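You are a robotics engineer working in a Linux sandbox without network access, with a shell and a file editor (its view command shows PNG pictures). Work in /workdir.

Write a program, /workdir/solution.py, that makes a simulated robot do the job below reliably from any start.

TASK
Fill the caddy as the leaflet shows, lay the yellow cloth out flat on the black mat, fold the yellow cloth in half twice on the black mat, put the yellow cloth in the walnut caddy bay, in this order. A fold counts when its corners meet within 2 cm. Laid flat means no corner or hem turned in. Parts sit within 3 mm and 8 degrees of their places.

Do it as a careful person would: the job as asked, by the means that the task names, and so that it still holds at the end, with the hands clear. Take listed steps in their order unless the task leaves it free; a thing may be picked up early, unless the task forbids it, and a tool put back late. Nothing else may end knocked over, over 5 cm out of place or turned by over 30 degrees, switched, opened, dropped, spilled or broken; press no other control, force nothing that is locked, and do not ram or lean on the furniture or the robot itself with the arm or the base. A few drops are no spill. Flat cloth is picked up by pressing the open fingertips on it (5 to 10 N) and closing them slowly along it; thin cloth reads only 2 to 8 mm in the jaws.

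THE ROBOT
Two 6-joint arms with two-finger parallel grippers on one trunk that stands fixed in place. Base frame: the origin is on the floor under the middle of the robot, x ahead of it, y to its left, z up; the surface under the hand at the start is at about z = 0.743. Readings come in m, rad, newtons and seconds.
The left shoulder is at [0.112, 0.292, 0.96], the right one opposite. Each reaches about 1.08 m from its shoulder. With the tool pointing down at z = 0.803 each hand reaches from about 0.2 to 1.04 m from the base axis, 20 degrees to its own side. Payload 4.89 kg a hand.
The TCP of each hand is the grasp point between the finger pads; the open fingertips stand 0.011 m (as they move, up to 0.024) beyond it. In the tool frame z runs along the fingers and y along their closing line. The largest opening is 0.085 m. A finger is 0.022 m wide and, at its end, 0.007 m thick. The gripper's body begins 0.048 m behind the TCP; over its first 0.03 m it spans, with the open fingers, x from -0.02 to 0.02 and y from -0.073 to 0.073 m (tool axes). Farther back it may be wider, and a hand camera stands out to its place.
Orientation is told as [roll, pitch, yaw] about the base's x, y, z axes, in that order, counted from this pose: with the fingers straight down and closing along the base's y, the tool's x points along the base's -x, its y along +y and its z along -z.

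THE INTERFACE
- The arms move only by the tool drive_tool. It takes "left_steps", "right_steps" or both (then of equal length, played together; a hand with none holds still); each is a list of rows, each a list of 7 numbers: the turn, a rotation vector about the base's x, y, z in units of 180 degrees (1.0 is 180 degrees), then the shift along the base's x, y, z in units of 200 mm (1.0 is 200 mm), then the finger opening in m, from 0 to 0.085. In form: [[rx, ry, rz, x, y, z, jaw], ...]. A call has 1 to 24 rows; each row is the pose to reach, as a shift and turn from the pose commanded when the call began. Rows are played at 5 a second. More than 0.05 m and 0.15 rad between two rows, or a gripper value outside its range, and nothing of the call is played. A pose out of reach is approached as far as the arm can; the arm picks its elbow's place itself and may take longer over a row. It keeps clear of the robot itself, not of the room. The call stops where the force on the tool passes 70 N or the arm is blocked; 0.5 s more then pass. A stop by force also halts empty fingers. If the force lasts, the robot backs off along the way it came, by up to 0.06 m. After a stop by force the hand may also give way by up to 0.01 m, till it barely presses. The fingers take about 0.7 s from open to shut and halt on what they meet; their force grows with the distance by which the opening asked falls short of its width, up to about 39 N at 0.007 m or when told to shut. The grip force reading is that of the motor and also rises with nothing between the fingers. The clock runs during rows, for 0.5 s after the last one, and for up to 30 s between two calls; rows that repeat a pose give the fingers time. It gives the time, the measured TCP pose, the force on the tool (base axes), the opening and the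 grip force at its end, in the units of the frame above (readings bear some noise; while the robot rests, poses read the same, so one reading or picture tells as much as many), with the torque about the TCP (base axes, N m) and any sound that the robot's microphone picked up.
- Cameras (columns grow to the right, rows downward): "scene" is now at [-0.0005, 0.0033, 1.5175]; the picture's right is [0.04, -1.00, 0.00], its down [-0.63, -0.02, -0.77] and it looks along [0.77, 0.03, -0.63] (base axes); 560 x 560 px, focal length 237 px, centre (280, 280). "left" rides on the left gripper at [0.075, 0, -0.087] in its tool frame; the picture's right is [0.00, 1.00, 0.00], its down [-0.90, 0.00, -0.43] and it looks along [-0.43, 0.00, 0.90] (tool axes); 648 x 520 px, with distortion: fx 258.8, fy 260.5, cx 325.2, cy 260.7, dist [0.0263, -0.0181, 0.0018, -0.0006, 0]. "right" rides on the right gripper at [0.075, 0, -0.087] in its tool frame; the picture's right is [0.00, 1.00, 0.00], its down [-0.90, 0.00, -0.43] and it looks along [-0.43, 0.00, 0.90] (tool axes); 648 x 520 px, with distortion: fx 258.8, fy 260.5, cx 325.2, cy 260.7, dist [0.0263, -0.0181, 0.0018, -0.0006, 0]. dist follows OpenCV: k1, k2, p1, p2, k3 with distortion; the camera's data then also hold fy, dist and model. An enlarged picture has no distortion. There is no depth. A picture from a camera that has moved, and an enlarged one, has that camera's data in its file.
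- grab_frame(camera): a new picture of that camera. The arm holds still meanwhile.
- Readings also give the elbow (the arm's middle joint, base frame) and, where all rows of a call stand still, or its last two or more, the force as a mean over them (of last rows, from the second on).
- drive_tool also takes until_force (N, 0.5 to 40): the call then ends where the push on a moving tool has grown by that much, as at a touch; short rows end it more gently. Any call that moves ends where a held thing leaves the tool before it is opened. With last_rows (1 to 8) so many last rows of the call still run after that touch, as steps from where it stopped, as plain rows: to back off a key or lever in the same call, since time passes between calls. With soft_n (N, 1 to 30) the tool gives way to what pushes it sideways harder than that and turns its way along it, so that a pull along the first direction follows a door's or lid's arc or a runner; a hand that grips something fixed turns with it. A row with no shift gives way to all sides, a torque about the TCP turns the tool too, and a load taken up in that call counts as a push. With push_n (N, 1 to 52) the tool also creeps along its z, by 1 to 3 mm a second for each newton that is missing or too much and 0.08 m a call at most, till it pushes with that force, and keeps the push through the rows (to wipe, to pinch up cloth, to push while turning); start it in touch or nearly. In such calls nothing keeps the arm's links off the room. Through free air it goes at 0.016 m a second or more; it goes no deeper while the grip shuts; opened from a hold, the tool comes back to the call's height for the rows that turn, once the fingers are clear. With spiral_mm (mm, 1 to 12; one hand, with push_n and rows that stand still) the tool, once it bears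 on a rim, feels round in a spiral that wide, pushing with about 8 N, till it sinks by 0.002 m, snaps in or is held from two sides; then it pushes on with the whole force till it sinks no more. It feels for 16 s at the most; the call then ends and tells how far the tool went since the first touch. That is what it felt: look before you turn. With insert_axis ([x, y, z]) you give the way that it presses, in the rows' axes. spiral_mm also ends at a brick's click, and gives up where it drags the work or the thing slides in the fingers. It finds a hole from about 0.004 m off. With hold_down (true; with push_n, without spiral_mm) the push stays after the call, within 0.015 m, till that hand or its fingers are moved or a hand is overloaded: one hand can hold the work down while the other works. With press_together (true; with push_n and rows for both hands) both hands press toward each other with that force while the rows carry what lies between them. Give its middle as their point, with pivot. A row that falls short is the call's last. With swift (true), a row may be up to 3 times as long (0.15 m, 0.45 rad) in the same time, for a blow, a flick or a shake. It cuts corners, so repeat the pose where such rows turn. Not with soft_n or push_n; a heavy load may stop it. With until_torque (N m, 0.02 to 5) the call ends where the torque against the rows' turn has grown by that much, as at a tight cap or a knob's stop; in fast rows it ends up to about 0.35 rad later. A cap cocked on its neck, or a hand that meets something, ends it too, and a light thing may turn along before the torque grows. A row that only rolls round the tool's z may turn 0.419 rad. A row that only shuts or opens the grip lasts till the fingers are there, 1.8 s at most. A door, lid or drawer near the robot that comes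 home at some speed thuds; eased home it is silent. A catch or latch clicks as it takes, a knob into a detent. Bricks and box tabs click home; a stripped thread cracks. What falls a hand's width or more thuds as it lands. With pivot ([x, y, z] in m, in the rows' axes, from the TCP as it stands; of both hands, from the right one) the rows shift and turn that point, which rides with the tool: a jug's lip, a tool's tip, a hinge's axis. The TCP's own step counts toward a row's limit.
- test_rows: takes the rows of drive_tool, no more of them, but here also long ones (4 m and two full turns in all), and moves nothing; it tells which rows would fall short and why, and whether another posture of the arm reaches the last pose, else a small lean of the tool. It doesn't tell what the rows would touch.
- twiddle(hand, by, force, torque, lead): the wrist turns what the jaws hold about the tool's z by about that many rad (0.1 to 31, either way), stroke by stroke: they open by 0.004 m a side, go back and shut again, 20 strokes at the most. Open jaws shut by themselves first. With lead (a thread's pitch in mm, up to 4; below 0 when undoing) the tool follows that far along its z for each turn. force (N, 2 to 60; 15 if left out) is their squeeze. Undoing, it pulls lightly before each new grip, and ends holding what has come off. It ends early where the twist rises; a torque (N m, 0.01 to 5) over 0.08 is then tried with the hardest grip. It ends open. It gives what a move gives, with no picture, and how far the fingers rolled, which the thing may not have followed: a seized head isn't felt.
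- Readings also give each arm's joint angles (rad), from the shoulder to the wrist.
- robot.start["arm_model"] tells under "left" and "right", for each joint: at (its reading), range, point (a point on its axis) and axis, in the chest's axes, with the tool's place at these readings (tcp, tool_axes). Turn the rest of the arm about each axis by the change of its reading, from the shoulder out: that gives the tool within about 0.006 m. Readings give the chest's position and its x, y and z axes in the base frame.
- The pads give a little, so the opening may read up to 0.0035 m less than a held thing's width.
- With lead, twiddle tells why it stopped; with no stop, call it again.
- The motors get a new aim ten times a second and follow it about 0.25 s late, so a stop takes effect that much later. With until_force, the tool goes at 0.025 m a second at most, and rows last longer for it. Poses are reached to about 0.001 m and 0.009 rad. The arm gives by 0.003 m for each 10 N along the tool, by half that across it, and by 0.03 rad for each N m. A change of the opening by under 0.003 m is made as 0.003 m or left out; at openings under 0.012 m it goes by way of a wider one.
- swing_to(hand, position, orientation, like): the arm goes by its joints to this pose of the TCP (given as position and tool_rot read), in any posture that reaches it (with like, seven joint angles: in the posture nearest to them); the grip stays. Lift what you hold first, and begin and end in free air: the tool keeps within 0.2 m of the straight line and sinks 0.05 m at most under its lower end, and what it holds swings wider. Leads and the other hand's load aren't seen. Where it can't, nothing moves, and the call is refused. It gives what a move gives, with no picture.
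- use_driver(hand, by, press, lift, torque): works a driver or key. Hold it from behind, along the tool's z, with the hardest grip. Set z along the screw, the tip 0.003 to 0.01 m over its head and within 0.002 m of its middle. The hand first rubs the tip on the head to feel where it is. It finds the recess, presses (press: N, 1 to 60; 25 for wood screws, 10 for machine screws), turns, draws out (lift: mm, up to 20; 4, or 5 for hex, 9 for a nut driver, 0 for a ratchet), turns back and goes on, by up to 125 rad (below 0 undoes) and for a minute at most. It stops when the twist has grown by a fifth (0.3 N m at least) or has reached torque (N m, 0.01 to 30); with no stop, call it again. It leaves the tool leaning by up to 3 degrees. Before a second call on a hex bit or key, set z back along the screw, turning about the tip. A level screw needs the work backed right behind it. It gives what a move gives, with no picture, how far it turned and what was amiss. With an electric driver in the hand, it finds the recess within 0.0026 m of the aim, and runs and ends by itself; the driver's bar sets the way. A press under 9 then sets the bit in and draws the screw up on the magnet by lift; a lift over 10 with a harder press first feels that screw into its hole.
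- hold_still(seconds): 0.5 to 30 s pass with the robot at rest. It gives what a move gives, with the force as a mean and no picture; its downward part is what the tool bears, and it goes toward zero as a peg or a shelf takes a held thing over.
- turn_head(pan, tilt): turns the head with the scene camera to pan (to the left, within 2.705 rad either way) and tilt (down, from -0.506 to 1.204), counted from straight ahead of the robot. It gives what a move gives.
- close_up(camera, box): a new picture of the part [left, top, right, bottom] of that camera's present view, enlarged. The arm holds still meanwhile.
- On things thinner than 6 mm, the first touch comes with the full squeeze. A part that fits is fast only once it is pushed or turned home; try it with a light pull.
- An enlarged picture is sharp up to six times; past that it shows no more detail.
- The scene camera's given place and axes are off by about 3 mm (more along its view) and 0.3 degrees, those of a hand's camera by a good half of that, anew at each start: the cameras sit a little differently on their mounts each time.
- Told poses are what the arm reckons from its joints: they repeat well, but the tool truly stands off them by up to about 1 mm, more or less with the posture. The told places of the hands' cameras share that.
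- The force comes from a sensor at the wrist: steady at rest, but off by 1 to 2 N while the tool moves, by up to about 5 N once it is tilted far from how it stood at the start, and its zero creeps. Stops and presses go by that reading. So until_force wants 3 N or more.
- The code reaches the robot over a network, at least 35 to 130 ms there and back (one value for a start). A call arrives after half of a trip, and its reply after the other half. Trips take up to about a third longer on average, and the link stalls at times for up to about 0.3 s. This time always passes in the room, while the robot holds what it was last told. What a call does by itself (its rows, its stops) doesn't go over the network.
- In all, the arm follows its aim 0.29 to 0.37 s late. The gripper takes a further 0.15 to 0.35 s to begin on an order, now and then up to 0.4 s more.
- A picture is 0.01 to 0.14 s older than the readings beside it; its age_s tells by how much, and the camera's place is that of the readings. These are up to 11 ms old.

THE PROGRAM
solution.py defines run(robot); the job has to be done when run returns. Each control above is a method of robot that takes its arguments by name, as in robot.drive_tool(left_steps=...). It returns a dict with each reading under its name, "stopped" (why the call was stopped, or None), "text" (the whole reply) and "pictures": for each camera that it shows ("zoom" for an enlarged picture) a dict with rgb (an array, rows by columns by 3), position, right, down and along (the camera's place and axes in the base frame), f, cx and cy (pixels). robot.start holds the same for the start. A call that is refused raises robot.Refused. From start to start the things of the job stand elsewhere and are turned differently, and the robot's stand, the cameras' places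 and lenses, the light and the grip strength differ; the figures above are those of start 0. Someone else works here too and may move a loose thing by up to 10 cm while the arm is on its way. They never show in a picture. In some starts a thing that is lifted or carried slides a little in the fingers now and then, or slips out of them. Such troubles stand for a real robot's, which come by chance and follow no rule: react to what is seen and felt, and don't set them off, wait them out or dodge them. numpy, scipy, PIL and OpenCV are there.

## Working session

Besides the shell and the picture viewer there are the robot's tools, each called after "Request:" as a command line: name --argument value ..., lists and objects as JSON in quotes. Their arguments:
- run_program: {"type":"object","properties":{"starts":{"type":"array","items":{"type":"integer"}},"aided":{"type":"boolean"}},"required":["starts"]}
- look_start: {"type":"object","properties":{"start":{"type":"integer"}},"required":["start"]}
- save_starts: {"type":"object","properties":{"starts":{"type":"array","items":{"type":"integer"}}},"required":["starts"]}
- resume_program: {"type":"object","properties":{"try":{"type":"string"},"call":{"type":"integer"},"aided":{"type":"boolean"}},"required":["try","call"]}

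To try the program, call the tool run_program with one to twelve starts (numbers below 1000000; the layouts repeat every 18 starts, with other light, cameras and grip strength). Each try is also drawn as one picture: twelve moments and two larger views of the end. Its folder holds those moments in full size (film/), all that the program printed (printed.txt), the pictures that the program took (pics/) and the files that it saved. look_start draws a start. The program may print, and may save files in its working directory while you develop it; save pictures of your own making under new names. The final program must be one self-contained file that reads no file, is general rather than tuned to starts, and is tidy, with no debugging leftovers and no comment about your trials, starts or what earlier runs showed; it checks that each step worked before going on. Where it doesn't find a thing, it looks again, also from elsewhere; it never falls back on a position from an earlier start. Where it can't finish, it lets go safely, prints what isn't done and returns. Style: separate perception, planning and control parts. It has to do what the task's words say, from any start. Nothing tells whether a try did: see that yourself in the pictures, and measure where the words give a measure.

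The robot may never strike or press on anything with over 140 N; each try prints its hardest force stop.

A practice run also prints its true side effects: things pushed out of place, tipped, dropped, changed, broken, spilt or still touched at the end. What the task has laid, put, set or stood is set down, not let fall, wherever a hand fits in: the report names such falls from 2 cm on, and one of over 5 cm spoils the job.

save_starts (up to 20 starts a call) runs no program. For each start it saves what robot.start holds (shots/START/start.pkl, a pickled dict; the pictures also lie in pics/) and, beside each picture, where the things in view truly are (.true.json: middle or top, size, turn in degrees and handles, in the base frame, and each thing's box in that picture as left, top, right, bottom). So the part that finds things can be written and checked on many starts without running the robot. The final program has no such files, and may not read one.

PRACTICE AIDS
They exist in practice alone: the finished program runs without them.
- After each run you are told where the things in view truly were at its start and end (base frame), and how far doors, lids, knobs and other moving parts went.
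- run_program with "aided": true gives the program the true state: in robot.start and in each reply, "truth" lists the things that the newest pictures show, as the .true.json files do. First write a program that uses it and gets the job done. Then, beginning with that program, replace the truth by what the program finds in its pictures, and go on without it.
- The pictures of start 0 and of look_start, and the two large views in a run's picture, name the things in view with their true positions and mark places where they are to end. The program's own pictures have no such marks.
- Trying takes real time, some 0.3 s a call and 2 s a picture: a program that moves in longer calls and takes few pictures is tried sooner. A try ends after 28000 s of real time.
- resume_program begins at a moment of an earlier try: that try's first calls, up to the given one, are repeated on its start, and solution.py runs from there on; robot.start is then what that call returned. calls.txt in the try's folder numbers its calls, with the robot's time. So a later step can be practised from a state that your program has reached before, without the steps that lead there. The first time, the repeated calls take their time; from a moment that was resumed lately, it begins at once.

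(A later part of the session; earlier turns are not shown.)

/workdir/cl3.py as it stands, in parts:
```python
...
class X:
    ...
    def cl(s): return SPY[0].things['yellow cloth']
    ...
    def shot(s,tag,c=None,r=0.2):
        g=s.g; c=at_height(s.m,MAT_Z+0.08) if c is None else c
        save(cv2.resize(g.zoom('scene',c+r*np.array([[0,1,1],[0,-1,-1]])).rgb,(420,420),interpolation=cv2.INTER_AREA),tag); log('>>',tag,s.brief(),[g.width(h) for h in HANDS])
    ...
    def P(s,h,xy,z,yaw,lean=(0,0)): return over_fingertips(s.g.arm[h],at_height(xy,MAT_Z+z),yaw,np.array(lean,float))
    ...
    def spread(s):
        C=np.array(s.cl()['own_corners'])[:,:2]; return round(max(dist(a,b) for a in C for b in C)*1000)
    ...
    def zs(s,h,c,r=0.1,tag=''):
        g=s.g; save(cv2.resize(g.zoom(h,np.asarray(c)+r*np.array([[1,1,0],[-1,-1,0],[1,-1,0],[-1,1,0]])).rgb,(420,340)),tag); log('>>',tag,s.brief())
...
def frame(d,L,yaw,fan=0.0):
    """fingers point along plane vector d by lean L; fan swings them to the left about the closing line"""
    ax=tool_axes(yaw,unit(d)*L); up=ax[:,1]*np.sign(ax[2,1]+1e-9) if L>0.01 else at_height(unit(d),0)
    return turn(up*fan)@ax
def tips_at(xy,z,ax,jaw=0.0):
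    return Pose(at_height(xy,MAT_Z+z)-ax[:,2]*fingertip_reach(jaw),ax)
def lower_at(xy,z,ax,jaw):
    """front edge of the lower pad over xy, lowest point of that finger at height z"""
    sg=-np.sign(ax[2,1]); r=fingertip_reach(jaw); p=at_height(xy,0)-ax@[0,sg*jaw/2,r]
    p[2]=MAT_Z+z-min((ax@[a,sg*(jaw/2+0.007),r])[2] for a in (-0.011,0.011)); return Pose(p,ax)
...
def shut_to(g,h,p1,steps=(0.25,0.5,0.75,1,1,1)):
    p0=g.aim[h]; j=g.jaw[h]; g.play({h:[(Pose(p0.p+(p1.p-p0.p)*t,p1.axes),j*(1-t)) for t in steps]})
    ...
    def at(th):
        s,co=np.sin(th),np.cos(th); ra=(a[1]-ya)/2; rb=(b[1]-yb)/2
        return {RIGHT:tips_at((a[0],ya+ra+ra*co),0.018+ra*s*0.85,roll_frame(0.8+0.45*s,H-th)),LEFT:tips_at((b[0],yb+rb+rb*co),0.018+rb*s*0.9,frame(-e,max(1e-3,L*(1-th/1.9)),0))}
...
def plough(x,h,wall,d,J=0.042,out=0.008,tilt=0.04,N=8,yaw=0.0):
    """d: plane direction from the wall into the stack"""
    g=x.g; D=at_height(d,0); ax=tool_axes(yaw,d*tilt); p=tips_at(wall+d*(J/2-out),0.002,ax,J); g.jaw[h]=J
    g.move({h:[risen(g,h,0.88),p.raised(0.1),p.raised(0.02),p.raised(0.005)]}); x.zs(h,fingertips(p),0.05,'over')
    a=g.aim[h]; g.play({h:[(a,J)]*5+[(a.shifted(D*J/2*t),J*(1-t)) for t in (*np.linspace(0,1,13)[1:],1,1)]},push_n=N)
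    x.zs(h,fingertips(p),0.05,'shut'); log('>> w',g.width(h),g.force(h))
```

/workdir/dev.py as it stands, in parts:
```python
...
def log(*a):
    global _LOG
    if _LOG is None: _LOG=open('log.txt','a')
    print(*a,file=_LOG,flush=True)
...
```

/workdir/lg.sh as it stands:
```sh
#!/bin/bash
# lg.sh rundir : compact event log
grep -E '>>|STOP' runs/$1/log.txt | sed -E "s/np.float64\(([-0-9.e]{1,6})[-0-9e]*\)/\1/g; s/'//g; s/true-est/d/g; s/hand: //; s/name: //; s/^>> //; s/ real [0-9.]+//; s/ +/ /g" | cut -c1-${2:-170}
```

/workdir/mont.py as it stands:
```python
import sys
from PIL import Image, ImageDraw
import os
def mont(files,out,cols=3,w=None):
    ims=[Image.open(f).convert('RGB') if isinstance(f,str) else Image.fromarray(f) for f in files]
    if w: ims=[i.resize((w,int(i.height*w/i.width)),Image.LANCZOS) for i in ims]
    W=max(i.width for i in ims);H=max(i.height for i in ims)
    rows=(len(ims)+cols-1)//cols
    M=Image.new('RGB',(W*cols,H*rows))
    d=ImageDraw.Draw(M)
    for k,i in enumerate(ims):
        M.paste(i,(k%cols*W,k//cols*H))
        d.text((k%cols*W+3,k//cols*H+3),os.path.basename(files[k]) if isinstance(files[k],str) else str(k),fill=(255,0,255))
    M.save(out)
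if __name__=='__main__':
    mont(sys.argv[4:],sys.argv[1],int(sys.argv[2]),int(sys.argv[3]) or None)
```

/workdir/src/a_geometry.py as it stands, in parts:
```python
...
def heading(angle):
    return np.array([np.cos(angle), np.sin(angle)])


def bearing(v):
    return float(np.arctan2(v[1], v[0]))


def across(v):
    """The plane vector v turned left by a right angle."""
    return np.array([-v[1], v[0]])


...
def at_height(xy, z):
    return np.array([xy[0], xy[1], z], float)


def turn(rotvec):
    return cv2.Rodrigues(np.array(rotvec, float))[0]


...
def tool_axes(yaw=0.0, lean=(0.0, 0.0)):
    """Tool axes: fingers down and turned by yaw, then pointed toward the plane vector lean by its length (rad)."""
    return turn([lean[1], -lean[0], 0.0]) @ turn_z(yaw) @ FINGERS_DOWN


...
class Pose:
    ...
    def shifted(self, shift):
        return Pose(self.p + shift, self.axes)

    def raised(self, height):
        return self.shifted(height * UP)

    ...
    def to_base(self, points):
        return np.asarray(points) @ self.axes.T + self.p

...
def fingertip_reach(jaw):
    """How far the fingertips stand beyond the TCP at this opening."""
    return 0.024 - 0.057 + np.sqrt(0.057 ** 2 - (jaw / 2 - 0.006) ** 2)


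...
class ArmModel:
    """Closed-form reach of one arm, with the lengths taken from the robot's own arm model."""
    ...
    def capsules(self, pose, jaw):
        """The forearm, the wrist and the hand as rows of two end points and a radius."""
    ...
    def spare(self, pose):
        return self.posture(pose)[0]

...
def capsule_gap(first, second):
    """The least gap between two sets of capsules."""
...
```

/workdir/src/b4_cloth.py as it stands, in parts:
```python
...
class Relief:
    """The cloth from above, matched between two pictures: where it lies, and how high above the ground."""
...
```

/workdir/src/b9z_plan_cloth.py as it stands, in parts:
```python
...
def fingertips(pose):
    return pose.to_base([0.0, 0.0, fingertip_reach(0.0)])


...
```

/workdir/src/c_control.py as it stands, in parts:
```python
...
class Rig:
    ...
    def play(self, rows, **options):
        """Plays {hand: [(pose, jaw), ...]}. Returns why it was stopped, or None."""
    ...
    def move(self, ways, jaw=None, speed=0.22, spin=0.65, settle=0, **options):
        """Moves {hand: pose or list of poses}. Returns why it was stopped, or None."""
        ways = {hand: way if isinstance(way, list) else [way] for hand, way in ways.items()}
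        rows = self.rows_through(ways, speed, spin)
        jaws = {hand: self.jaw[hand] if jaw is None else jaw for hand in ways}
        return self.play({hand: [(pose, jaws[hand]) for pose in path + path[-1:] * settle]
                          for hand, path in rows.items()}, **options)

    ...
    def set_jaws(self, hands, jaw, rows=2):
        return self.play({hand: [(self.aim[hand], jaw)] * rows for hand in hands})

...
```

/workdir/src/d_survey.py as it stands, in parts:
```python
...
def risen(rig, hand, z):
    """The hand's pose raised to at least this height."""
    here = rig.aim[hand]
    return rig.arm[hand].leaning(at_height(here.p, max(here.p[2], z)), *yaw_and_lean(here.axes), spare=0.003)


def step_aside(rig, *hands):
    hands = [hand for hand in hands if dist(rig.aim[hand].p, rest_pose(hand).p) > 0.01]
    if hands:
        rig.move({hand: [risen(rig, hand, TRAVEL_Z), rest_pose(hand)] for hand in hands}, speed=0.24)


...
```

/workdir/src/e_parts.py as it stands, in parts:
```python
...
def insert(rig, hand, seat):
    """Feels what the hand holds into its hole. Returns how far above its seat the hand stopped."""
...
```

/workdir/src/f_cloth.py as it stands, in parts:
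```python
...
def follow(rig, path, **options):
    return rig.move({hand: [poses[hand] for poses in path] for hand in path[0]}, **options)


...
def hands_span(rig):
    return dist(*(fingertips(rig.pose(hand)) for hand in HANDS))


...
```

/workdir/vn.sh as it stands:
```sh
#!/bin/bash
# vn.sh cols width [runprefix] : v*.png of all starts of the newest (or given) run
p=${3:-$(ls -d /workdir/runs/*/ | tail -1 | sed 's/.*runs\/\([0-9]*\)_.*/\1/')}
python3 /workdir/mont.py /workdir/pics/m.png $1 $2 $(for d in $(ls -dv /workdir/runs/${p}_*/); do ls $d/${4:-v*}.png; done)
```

View /workdir/pics/m.png

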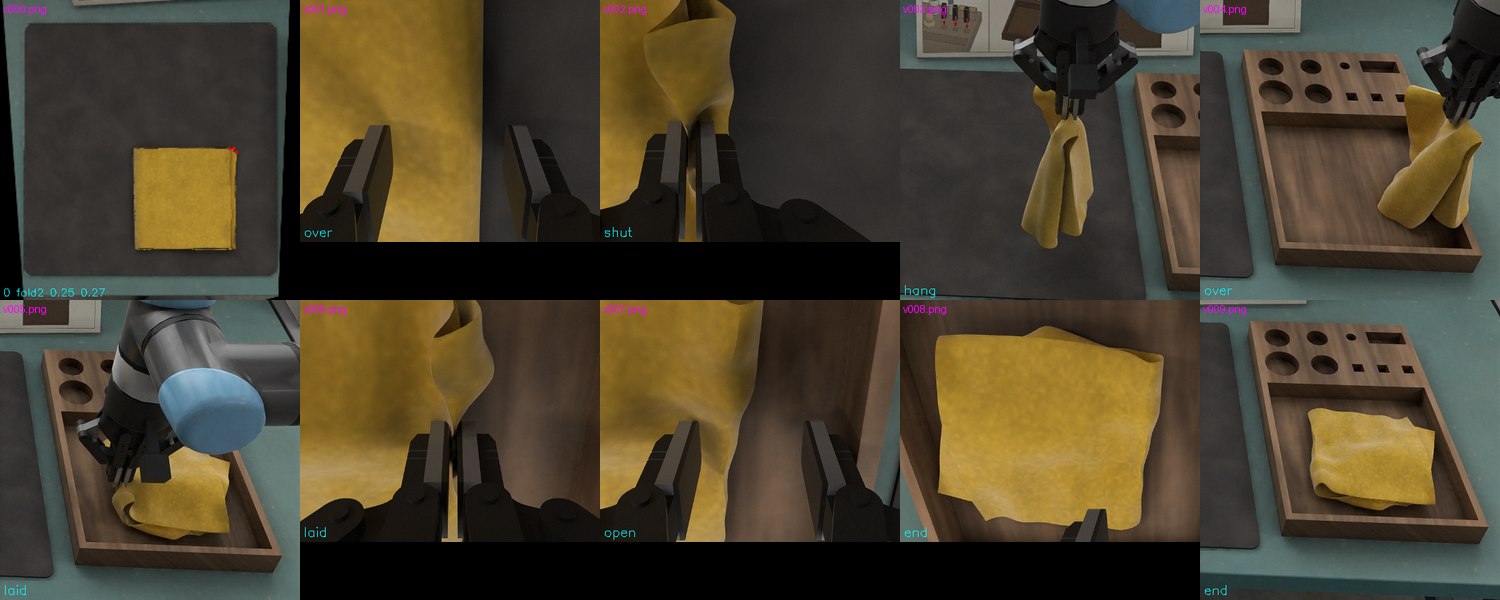

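```bash
cd /workdir; for r in 033 034 035 036; do echo $r $(ls runs/${r}_start3/v*.png | wc -l); ./lg.sh ${r}_start3 150 | head -9; done; cat > t_x.py <<'E'
import json,glob
for s in range(18):
    for f in glob.glob(f'shots/{s}/pics/*.true.json'):
        T=json.load(open(f)); T=T if isinstance(T,list) else T.get('things',T)
        d={t['name']:t for t in T}
        if 'black mat' in d: print(s,(d['black mat'].get('top') or d['black mat'].get('centre'))[:2],end=' '); break
E
python3 t_x.py
```

```text
033 5
start [[0.684, 0.164, 0.744], [0.683, -0.13, 0.747], [0.683, -0.132, 0.748], [0.684, 0.166, 0.744]] 0.75 [0.02, 0.0853]
grab [(right, 0.002, array([ 1.7, -0. , 5.5]))]
[[0.684, 0.163, 0.744], [0.682, -0.129, 0.75], [0.685, -0.105, 0.746], [0.703, 0.141, 0.744]] 0.0015
grab [(right, 0.002, array([2.2, 2.6, 5.3]))]
[[0.684, 0.163, 0.744], [0.682, -0.13, 0.748], [0.698, -0.124, 0.744], [0.704, 0.111, 0.749]] 0.002
034 2
start [[0.684, 0.164, 0.744], [0.683, -0.13, 0.747], [0.683, -0.132, 0.748], [0.684, 0.166, 0.744]] 0.75 [0.02, 0.0853]
grab [(right, 0.0041, array([1.2, 0.2, 3.3]))]
lifted [[0.68, 0.17, 0.744], [0.667, -0.116, 0.75], [0.668, -0.105, 0.747], [0.643, 0.185, 0.744]] 0.816 [0.02, 0.0015]
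spare 0.26912106821595483 0.011749158920435111
035 9
0 before 0.25 [] {} [[0.65, -0.082, 0.744], [0.664, -0.065, 0.744], [0.656, -0.069, 0.744], [0.644, -0.08, 0.747]]
[0.5977 0.0063] [0.5258 0.0063] [0.0183 0.0205 0.0206 0.0206 0.0197 0.0187 0.017 0.0169 0.0159 0.015 ]
None
#7 drive_tool t=535.9 {until_force: 4} | left n=4 [0.5979, 0.0378, 0.7716] [0.0, -0.503, -1.571] w=0.0 g=29.4 F=[-0.5, 1.0, 1.5] STOP stopped in row 4
None [-1.1 0.5 0.5]
None [-1.4 0.7 0.1]
the arms would meet [-1.4 0.7 0.1]
0.04
hang [[0.65, -0.082, 0.744], [0.664, -0.065, 0.744], [0.656, -0.069, 0.744], [0.644, -0.08, 0.746]] 0.775 [0.0, 0.04]
036 6
0 before 0.25 [] {} [[0.65, -0.082, 0.744], [0.664, -0.065, 0.744], [0.656, -0.069, 0.744], [0.644, -0.08, 0.747]]
[0.5979 0.0061] [0.5258 0.0064] [0.0187 0.0206 0.0221 0.0209 0.0205 0.0188 0.0173 0.017 0.0167 0.0159]
None
None [-1.4 0.8 1.2]
0.0024
hang [[0.681, -0.064, 0.822], [0.628, -0.057, 0.8], [0.626, -0.062, 0.807], [0.669, -0.066, 0.852]] 0.963 [0.022, 0.0024]
1 after 0.25 [] {} [[0.666, -0.054, 0.762], [0.68, -0.05, 0.744], [0.679, -0.037, 0.744], [0.627, -0.067, 0.744]]
spread 60
0 [0.662, 0.015] 1 [0.762, -0.035] 2 [0.712, 0.015] 3 [0.662, 0.015] 4 [0.762, 0.065] 5 [0.662, -0.035] 6 [0.712, -0.035] 7 [0.712, -0.035] 8 [0.512, -0.035] 9 [0.812, 0.015] 10 [0.812, 0.015] 11 [0.762, 0.015] 12 [0.712, -0.035] 13 [0.662, 0.065] 14 [0.712, -0.035] 15 [0.712, -0.035] 16 [0.662, 0.065] 17 [0.512, -0.035] 
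```

```bash
cd /workdir; ./vn.sh 6 260 036
```

```text
(no output)
```

View /workdir/pics/m.png

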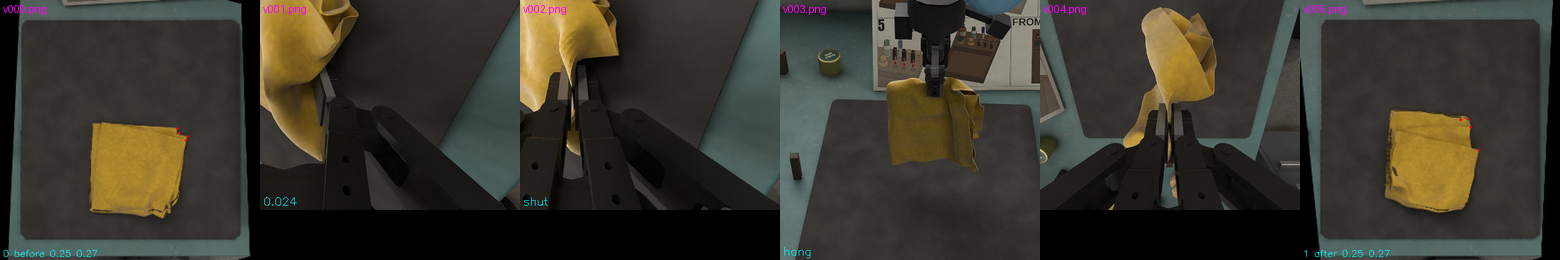

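```bash
cd /workdir; cat >> cl3.py <<'E'
def pairf(c,line,span,z,pitch,inw):
    """line: bearing right->left; pitch: pointing toward the right of the line (ahead when line=pi/2); inw: {hand: lean toward the other}"""
    e=heading(line); E=at_height(e,0); out={}
    for h in HANDS:
        s=OUTWARD[h]; p=pitch[h] if isinstance(pitch,dict) else pitch
        ax=turn(-E*p)@tool_axes(line-np.pi/2-s*np.pi/2,-e*s*inw[h]); out[h]=tips_at(np.asarray(c)+e*s*span/2,z,ax)
    return out
E
cat > t_x.py <<'E'
from cl3 import *
st=pickle.load(open('shots/3/start.pkl','rb')); A={h:ArmModel(st['arm_model'][h],np.array(st['chest position'])) for h in HANDS}
H=np.pi/2
def ev(P,j=0): return '%d/%d/%d'%tuple(1000*v for v in (capsule_gap(*(A[h].capsules(P[h],j) for h in HANDS)),*[A[h].spare(P[h]) for h in HANDS]))
for inw in ({LEFT:0.0,RIGHT:0.4},{LEFT:0.15,RIGHT:0.25},{LEFT:0.25,RIGHT:0.2}):
 print(inw)
 for mx,my in ((0.662,0.065),(0.812,0.015),(0.762,-0.035),(0.512,-0.035)):
  xf=max(mx-0.15,0.45); c=np.array([xf+0.074,my+0.01]); bay=np.array([mx-0.061,my-0.32]); sp=0.107
  o=[ev(pairf(c,0,sp,0,0,inw),0.042),ev(pairf(c+(0,-0.06),0,sp,0.17,0,inw)),ev(pairf(c+(0,-0.1),0.8,sp,0.17,0.3,inw)),'|']
  for p in (0.5,0.7,0.9,1.1): o.append(ev(pairf(bay+(0.085,0),H,sp,0.14,p,inw)))
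  o.append('|')
  for p in (0.0,0.4,0.8): o.append(ev(pairf(bay+(-0.045,0),H,sp,0.02,p,inw),0.02))
  print(mx,my,*o)
E
python3 t_x.py
```

```text
{'left': 0.0, 'right': 0.4}
0.662 0.065 20/251/306 27/181/325 28/277/251 | 28/111/250 28/137/209 28/152/182 28/152/175 | 28/126/222 28/187/120 28/216/65
0.812 0.015 20/93/237 25/33/251 28/128/310 | 28/-26/251 28/1/289 28/17/314 28/19/322 | 28/-10/276 28/56/278 28/92/221
0.762 -0.035 26/111/309 28/46/319 28/141/276 | 28/-29/297 28/-3/316 28/10/289 28/11/281 | 28/-14/320 28/46/232 28/78/171
0.512 -0.035 28/242/227 28/165/217 28/260/143 | 28/108/114 28/128/62 28/139/18 28/138/-6 | 28/121/85 28/162/-23 16/179/-1000
{'left': 0.15, 'right': 0.25}
0.662 0.065 24/214/285 28/144/295 28/269/291 | 28/138/250 28/163/207 28/176/179 28/176/170 | 28/158/225 28/216/120 28/241/65
0.812 0.015 24/56/211 28/-3/217 28/118/274 | 28/-1/255 28/24/295 28/39/322 28/41/322 | 28/18/277 28/83/274 28/115/215
0.762 -0.035 28/75/282 28/11/284 28/134/313 | 28/-2/304 28/21/308 28/34/280 28/35/270 | 28/16/325 28/75/224 28/103/162
0.512 -0.035 28/210/249 28/133/249 28/260/184 | 28/140/103 28/159/49 28/167/5 28/163/-13 | 28/158/76 28/196/-42 21/208/-142
{'left': 0.25, 'right': 0.2}
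0.662 0.065 34/188/277 34/121/285 34/262/304 | 34/155/251 34/178/208 34/191/179 34/191/170 | 34/178/226 34/234/121 34/256/66
0.812 0.015 34/30/201 34/-27/205 34/110/261 | 34/13/256 34/38/296 34/52/323 34/54/320 | 34/36/277 34/99/273 34/129/214
0.762 -0.035 34/51/273 34/-12/272 34/129/326 | 34/13/305 34/36/306 34/48/278 34/49/268 | 34/35/326 34/92/222 34/118/160
0.512 -0.035 34/187/257 34/112/261 34/258/198 | 34/161/100 34/177/46 34/185/3 34/180/-13 | 34/181/73 34/217/-46 34/226/-134
```

```bash
cd /workdir; cat >> cl3.py <<'E'
INW={LEFT:0.15,RIGHT:0.25}
def opened(P,J): return {h:p.shifted(p.axes[:,2]*(fingertip_reach(0)-fingertip_reach(J))) for h,p in P.items()}
def transfer(x,r,J=0.042,out=0.008,sp=0.105,endp=0.0,N=8):
    g=x.g; m=x.m; e=np.array([0,1.0]); H=np.pi/2; mid=r.middle; ys=np.arange(0,0.12,0.001)
    W=[q+e*ys[np.argmin(r.at(r.mask,q+ys[:,None]*e)>0.5)] for q in (mid-(0.05,0),mid+(0.05,0))]; line=bearing(W[1]-W[0]); d=-across(heading(line)); wall=(W[0]+W[1])/2; D=at_height(d,0)
    c=wall+d*(J/2-out); g.jaw.update({h:J for h in HANDS})
    g.move({h:risen(g,h,0.9) for h in HANDS})
    log('>> go',follow(g,[opened(pairf(c,line,sp+s,z,0.04,INW),J) for s,z in ((0.06,0.14),(0,0.06),(0,0.025),(0,0.008))])); x.zs(RIGHT,at_height(c,MAT_Z),0.05,'over')
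    a=dict(g.aim); g.play({h:[(a[h],J)]*5+[(a[h].shifted(D*J/2*t),J*(1-t)) for t in (*np.linspace(0,1,13)[1:],1,1)] for h in HANDS},push_n=N)
    c=(fingertips(g.aim[LEFT])+fingertips(g.aim[RIGHT]))[:2]/2; sp=hands_span(g)-0.001
    cc=at_height(c,MAT_Z+0.05); x.shot('shut',cc,0.13); log('>> span',sp)
    bay=x.w.bench.caddy.to_base([*BAY_CENTRE,0])[:2]
    P=lambda c,l,z,p:pairf(c,l,sp,z,p,INW)
    follow(g,[P(c+d*k,line,z,p) for k,z,p in ((0.003,0.025,0.04),(0.03,0.08,0.1),(0.06,0.16,0.2))],speed=0.08,settle=1); x.shot('hang',cc+(0,-0.05,0.05),0.13)
    c1=bay+(0.08,0); c0=c+d*0.06
    log('>> swing',follow(g,[P(c0+(c1-c0)*t,line+(H-line)*min(1,1.4*t),0.175,0.2+0.5*t) for t in (0.2,0.4,0.6,0.8,1)]+[P(c1,H,0.14,0.7)],speed=0.1,spin=0.4,settle=3)); cc=at_height(bay,0.8); x.shot('over',cc,0.14)
    log('>> lay',follow(g,[P(bay+(k,0),H,z,p) for k,z,p in ((0.068,0.118,0.6),(0.02,0.075,0.4),(-0.025,0.035,endp+0.1),(-0.045,0.018,endp))],speed=0.07,settle=1)); x.shot('laid',cc,0.14); x.zs(RIGHT,fingertips(g.aim[RIGHT]),0.05,'laid')
    p=dict(g.aim); g.play({h:[(p[h].shifted(np.array([-0.018*t,0,0])),0.036) for t in (0.3,0.7,1,1)] for h in HANDS}); x.zs(RIGHT,fingertips(g.aim[RIGHT]),0.05,'open')
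    g.move({h:g.aim[h].shifted(np.array([-0.01,0,0.08])) for h in HANDS},speed=0.1); step_aside(g,LEFT); x.zs(RIGHT,at_height(bay,0.75),0.09,'end'); step_aside(g,RIGHT); x.shot('end',cc-(0,0,0.05),0.12); log('>>',x.spread(),x.cl())
E
cat > solution.py <<'E'
import sys,os
sys.path.insert(0,'/workdir')
from cl3 import *
def run(robot):
    x=X(robot); v,c,h,b,cl=pickle.load(open('/workdir/runs/041_start3/n000_fold2.pkl','rb'))
    transfer(x,Relief(v,b,c,h))
E
```

```text
(no output)
```

Request:
resume_program --try "041_start3" --call 276 --aided true

```text
start 3: the program ran to its end; ended at 570 s after 25 calls; force stops 0; side effects: none; picture: runs/042_start3/film.png
truly, at the start (base frame, m): table oil bottle middle [0.788, 0.533, 0.784], turned 150.0 degrees; wood soap bottle middle [0.946, 0.446, 0.78], turned -131.0 degrees; touch up pen middle [0.834, 0.404, 0.792], turned -99.0 degrees; cork block middle [0.743, 0.326, 0.763], turned -26.0 degrees; wax tin middle [0.936, 0.218, 0.758], turned 126.0 degrees; wax applicator middle [0.638, 0.325, 0.765], turned 30.0 degrees; filler stick middle [0.923, 0.308, 0.766], turned 73.0 degrees; filler stick middle [0.839, 0.513, 0.766], turned 115.0 degrees; filler stick middle [0.658, 0.227, 0.766], turned 8.0 degrees; yellow cloth middle [0.555, 0.378, 0.766], its own corners [[0.503, 0.376, 0.741], [0.542, 0.266, 0.741], [0.495, 0.334, 0.753], [0.604, 0.476, 0.741]], 20% lying open; black mat top [0.662, 0.015, 0.743], turned -90.0 degrees; walnut caddy bay top [0.601, -0.305, 0.746], turned -90.0 degrees; pen holder middle [0.769, 0.415, 0.752], turned -99.0 degrees; walnut caddy middle [0.657, -0.305, 0.757], turned -90.0 degrees; leaflet middle [0.978, -0.08, 0.873], turned -87.0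 degrees
truly, at the end (base frame, m): table oil bottle middle [0.788, 0.533, 0.784], turned 150.0 degrees; wood soap bottle middle [0.946, 0.446, 0.78], turned -131.0 degrees; touch up pen middle [0.834, 0.404, 0.792], turned -99.0 degrees; cork block middle [0.743, 0.326, 0.763], turned -26.0 degrees; wax tin middle [0.936, 0.218, 0.758], turned 126.0 degrees; wax applicator middle [0.638, 0.325, 0.765], turned 30.0 degrees; filler stick middle [0.923, 0.308, 0.766], turned 73.0 degrees; filler stick middle [0.839, 0.513, 0.766], turned 115.0 degrees; filler stick middle [0.491, 0.57, 0.766], turned -1.0 degrees; yellow cloth middle [0.607, -0.321, 0.758], its own corners [[0.653, -0.221, 0.751], [0.627, -0.247, 0.752], [0.662, -0.276, 0.747], [0.662, -0.322, 0.752]], 24% lying open; black mat top [0.662, 0.015, 0.743], turned -90.0 degrees; walnut caddy bay top [0.601, -0.305, 0.746], turned -90.0 degrees; walnut caddy middle [0.657, -0.305, 0.757], turned -90.0 degrees; pen holder middle [0.769, 0.415, 0.752], turned -99.0 degrees
```

```bash
cd /workdir; r=$(ls runs | tail -1); ./lg.sh $r 260; ./vn.sh 5 300
```

```text
go None
over 2,-117,11 3,-123,3 2,-123,4 -3,-127,6
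shut 9,-104,11 3,-123,3 3,-122,4 -2,-124,10 [0.002, 0.0024]
span 0.09905485806242671
hang 15,-80,57 0,-67,11 -12,-59,1 -51,-73,5 [0.002, 0.0024]
swing None
over 17,-250,33 -5,-267,4 -7,-294,4 3,-336,5 [0.002, 0.0024]
lay None
laid -8,-238,8 -34,-263,9 1,-291,4 1,-337,9 [0.002, 0.0024]
laid -8,-238,8 -34,-263,9 1,-291,4 1,-337,9
open -8,-236,8 -34,-262,9 1,-291,4 1,-337,9
end -8,-236,8 -34,-262,9 1,-291,4 1,-337,9
end -8,-236,8 -34,-262,9 1,-291,4 1,-337,9 [0.036, 0.0364]
101 {yellow cloth, centre: [0.607, -0.321, 0.758], corners: [[0.541, -0.375, 0.757], [0.67, -0.383, 0.747], [0.653, -0.221, 0.751], [0.539, -0.237, 0.754]], top_z: 0.789, own_corners: [[0.653, -0.221, 0.751], [0.627, -0.247, 0.752], [0.662, -0.276, 0.747], [0.
```

View /workdir/pics/m.png

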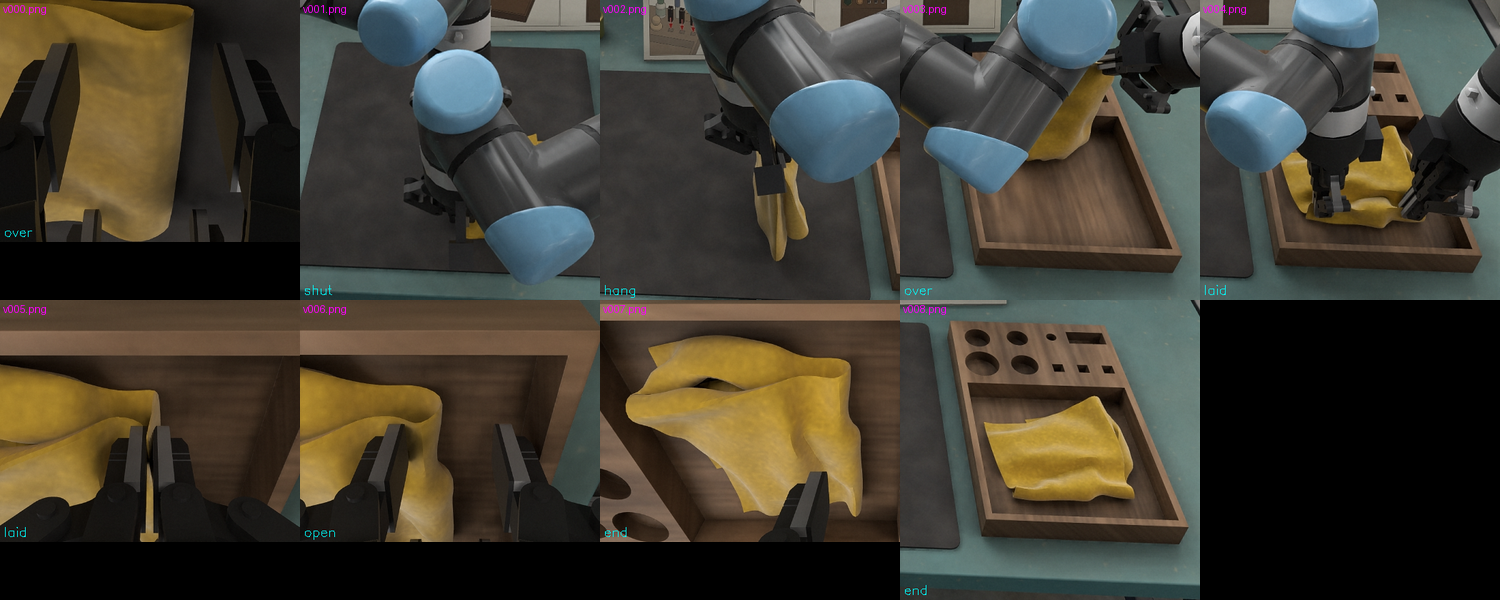

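```bash
cd /workdir
cat >> cl3.py <<'E'
def edge_at(r,q,d):
    s=np.arange(0,0.14,0.0005); return q+d*s[np.argmin(r.at(r.mask,q+s[:,None]*d)>0.5)]
E
cat > solution.py <<'E'
import sys,os
sys.path.insert(0,'/workdir')
from cl3 import *
def run(robot):
    x=X(robot); v,c,h,b,cl=pickle.load(open('/workdir/runs/041_start3/n000_fold2.pkl','rb')); r=Relief(v,b,c,h)
    g=x.g; m=x.m; n=np.array([1.0,0]); e=across(n); H=np.pi/2; CL=0.003
    mv=lambda *a,**k:(lambda r:r and log('>> STOP',r))(g.move(*a,**k))
    near=edge_at(r,r.middle-e*0.05,-n); far=edge_at(r,r.middle-e*0.05,n); hem=edge_at(r,near+n*0.017,-e); c=np.array([far[0],edge_at(r,far-n*0.02,-e)[1]]); log('>>',near-m,hem-m,c-m)
    L=0.8; jb=0.04; FB=frame(e,L,0); enter=c-n*0.078; g.jaw[RIGHT]=jb
    mv({RIGHT:[lower_at(enter-e*0.08,0.13,FB,jb)]})
    plough(x,LEFT,hem,e,J=0.04,out=0.006,tilt=0.08,N=8); log('>> M',g.reading['left_moment'])
    a=fingertips(g.aim[LEFT])[:2]; FA=tool_axes(0,(0.15,-0.2))
    mv({LEFT:[tips_at(a+n*0.003,0.02,tool_axes(0)),tips_at(a+n*0.012+e*0.008,0.06,FA)]},speed=0.06)
    mv({RIGHT:[lower_at(enter-e*0.025,0.03,FB,jb),lower_at(enter-e*0.012,CL,FB,jb)]},speed=0.08,settle=1)
    cc=at_height(c-n*0.08+e*0.01,MAT_Z+0.02); x.zs(RIGHT,cc,0.06,'ready'); x.shot('ready',cc,0.12); log('>> MARK',SPY[0].n+4)
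    mv({RIGHT:lower_at(enter+e*0.028,CL,FB,jb)},speed=0.05,settle=1); x.zs(RIGHT,cc,0.06,'in'); log('>> gap',g.gap({}))
    b=c-n*0.015+e*0.026
    mv({RIGHT:lower_at(b,CL,FB,jb),LEFT:tips_at(a+n*0.002,0.025,FA)},speed=0.05,settle=1); cc=at_height(b,MAT_Z+0.02); x.zs(RIGHT,cc,0.05,'traced')
    shut_to(g,RIGHT,tips_at(b,0.012,FB)); x.zs(RIGHT,cc,0.05,'shut'); x.shot('shut',cc,0.12); log('>> MARK',SPY[0].n+4,(b-m)*1000)
    bay=x.w.bench.caddy.to_base([*BAY_CENTRE,0])[:2]; s=b[0]-a[0]; c0=(a+b)/2
    def P(c,z,pl,pr): return {LEFT:tips_at(c-n*s/2,z,tool_axes(0,(0.15,-pl))),RIGHT:tips_at(c+n*s/2,z,frame(e,pr,0))}
    log('>> up',follow(g,[P(c0+e*k,z,pl,0.8) for k,z,pl in ((0.01,0.04,0.2),(0.04,0.1,0.3),(0.06,0.17,0.4))],speed=0.08,settle=2)); x.shot('hang',cc+(-0.05,0.05,0.08),0.14)
    log('>> over',follow(g,[P(bay+e*0.085,0.175,0.5,0.8),P(bay+e*0.085,0.14,0.5,0.8)],speed=0.1,settle=3)); cc=at_height(bay,0.8); x.shot('over',cc,0.14)
    log('>> lay',follow(g,[P(bay+e*k,z,0.5,0.8) for k,z in ((0.07,0.118),(0.02,0.075),(-0.025,0.035),(-0.048,0.018))],speed=0.07,settle=1)); x.shot('laid',cc,0.14); x.zs(LEFT,fingertips(g.aim[LEFT]),0.05,'laid')
    p=g.aim[LEFT]; g.play({LEFT:[(p.shifted(np.array([0,-0.012*t,0.005*t])),0.03) for t in (0.3,0.7,1,1)]}); x.zs(LEFT,fingertips(g.aim[LEFT]),0.05,'open')
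    g.move({LEFT:g.aim[LEFT].raised(0.07)},speed=0.1); g.set_jaws([RIGHT],0.016,3); mv({RIGHT:g.aim[RIGHT].shifted(np.array([0,-0.04,0.025]))},speed=0.05)
    step_aside(g,LEFT); g.move({RIGHT:g.aim[RIGHT].raised(0.08)}); x.zs(RIGHT,at_height(bay,0.75),0.09,'end'); step_aside(g,RIGHT); x.shot('end',cc-(0,0,0.05),0.12); log('>>',x.spread())
E
```

```text
(no output)
```

Request:
resume_program --try "041_start3" --call 276 --aided true

```text
start 3: the program ran to its end; ended at 581 s after 37 calls; force stops 1, the hardest at 70 N; side effects: none; picture: runs/043_start3/film.png
truly, at the start (base frame, m): table oil bottle middle [0.788, 0.533, 0.784], turned 150.0 degrees; wood soap bottle middle [0.946, 0.446, 0.78], turned -131.0 degrees; touch up pen middle [0.834, 0.404, 0.792], turned -99.0 degrees; cork block middle [0.743, 0.326, 0.763], turned -26.0 degrees; wax tin middle [0.936, 0.218, 0.758], turned 126.0 degrees; wax applicator middle [0.638, 0.325, 0.765], turned 30.0 degrees; filler stick middle [0.923, 0.308, 0.766], turned 73.0 degrees; filler stick middle [0.839, 0.513, 0.766], turned 115.0 degrees; filler stick middle [0.658, 0.227, 0.766], turned 8.0 degrees; yellow cloth middle [0.555, 0.378, 0.766], its own corners [[0.503, 0.376, 0.741], [0.542, 0.266, 0.741], [0.495, 0.334, 0.753], [0.604, 0.476, 0.741]], 20% lying open; black mat top [0.662, 0.015, 0.743], turned -90.0 degrees; walnut caddy bay top [0.601, -0.305, 0.746], turned -90.0 degrees; pen holder middle [0.769, 0.415, 0.752], turned -99.0 degrees; walnut caddy middle [0.657, -0.305, 0.757], turned -90.0 degrees; leaflet middle [0.978, -0.08, 0.873], turned -87.0 degrees
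truly, at the end (base frame, m): table oil bottle middle [0.788, 0.533, 0.784], turned 150.0 degrees; wood soap bottle middle [0.946, 0.446, 0.78], turned -131.0 degrees; touch up pen middle [0.834, 0.404, 0.792], turned -99.0 degrees; cork block middle [0.743, 0.326, 0.763], turned -26.0 degrees; wax tin middle [0.936, 0.218, 0.758], turned 126.0 degrees; wax applicator middle [0.638, 0.325, 0.765], turned 30.0 degrees; filler stick middle [0.923, 0.308, 0.766], turned 73.0 degrees; filler stick middle [0.839, 0.513, 0.766], turned 115.0 degrees; filler stick middle [0.491, 0.57, 0.766], turned -1.0 degrees; yellow cloth middle [0.6, -0.315, 0.752], its own corners [[0.549, -0.257, 0.762], [0.683, -0.386, 0.75], [0.677, -0.392, 0.75], [0.596, -0.273, 0.776]], 25% lying open; black mat top [0.662, 0.015, 0.743], turned -90.0 degrees; walnut caddy bay top [0.604, -0.326, 0.746], turned -89.0 degrees; walnut caddy middle [0.66, -0.325, 0.757], turned -89.0 degrees; pen holder middle [0.769, 0.415, 0.752], turned -99.0 degrees
```

```bash
cd /workdir; r=$(ls runs | tail -1); ./lg.sh $r 200; ./vn.sh 6 280
```

```text
[-0.1462 -0.1028] [-0.1292 -0.1278] [ 0.0028 -0.1293]
over 2,-117,11 3,-123,3 2,-123,4 -3,-127,6
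shut -12,-127,8 -1,-122,7 -13,-129,2 -22,-133,6
w 0.0024 [-1.8 -3.9 8.6]
M [-0.05, -0.01, -0.03]
ready -21,-120,21 0,-122,6 -13,-128,9 -17,-127,22
ready -22,-120,21 0,-122,6 -13,-128,9 -17,-127,22 [0.0024, 0.0396]
MARK 13
in -24,-113,21 0,-122,6 -36,-107,9 -36,-111,17
gap 0.015183969611341613
#12 drive_tool t=551.2 {} | left n=8 [0.5371, -0.069, 0.8127] [-0.201, -0.143, 0.014] w=0.0024 g=25.9 F=[0.1, 0.8, -0.4] | right n=8 [0.6037, -0.09, 0.7771] [0.819, 0.003, 0.0] w=0.04 g=0.1 F=[-3.4, -
STOP stopped in row 4 (right hand): the force on the tool passed its limit at 70 N (the readings are from after the stop); the commanded pose is now the measured one
traced -7,-103,48 0,-122,6 -21,-98,20 -21,-102,32
shut -4,-111,39 5,-112,20 -14,-101,11 -3,-102,11
shut -4,-111,39 5,-112,20 -14,-101,11 -3,-102,11 [0.0024, 0.0015]
MARK 20 [ -12.2217 -103.328 ]
up None
hang -159,14,88 5,-47,178 -99,24,114 -125,18,95 [0.0024, 0.0015]
over None
over -143,-194,50 15,-245,148 -77,-178,79 -96,-178,61 [0.0024, 0.0015]
lay None
laid -109,-256,19 16,-377,28 2,-378,53 -62,-273,31 [0.0024, 0.0015]
laid -109,-256,19 16,-377,28 2,-378,53 -62,-273,31
open -109,-257,19 16,-377,28 0,-372,57 -62,-274,32
end -112,-272,19 22,-401,7 16,-407,7 -65,-288,33
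end -112,-272,19 22,-401,7 16,-407,7 -65,-288,33 [0.0304, 0.0155]
186
```

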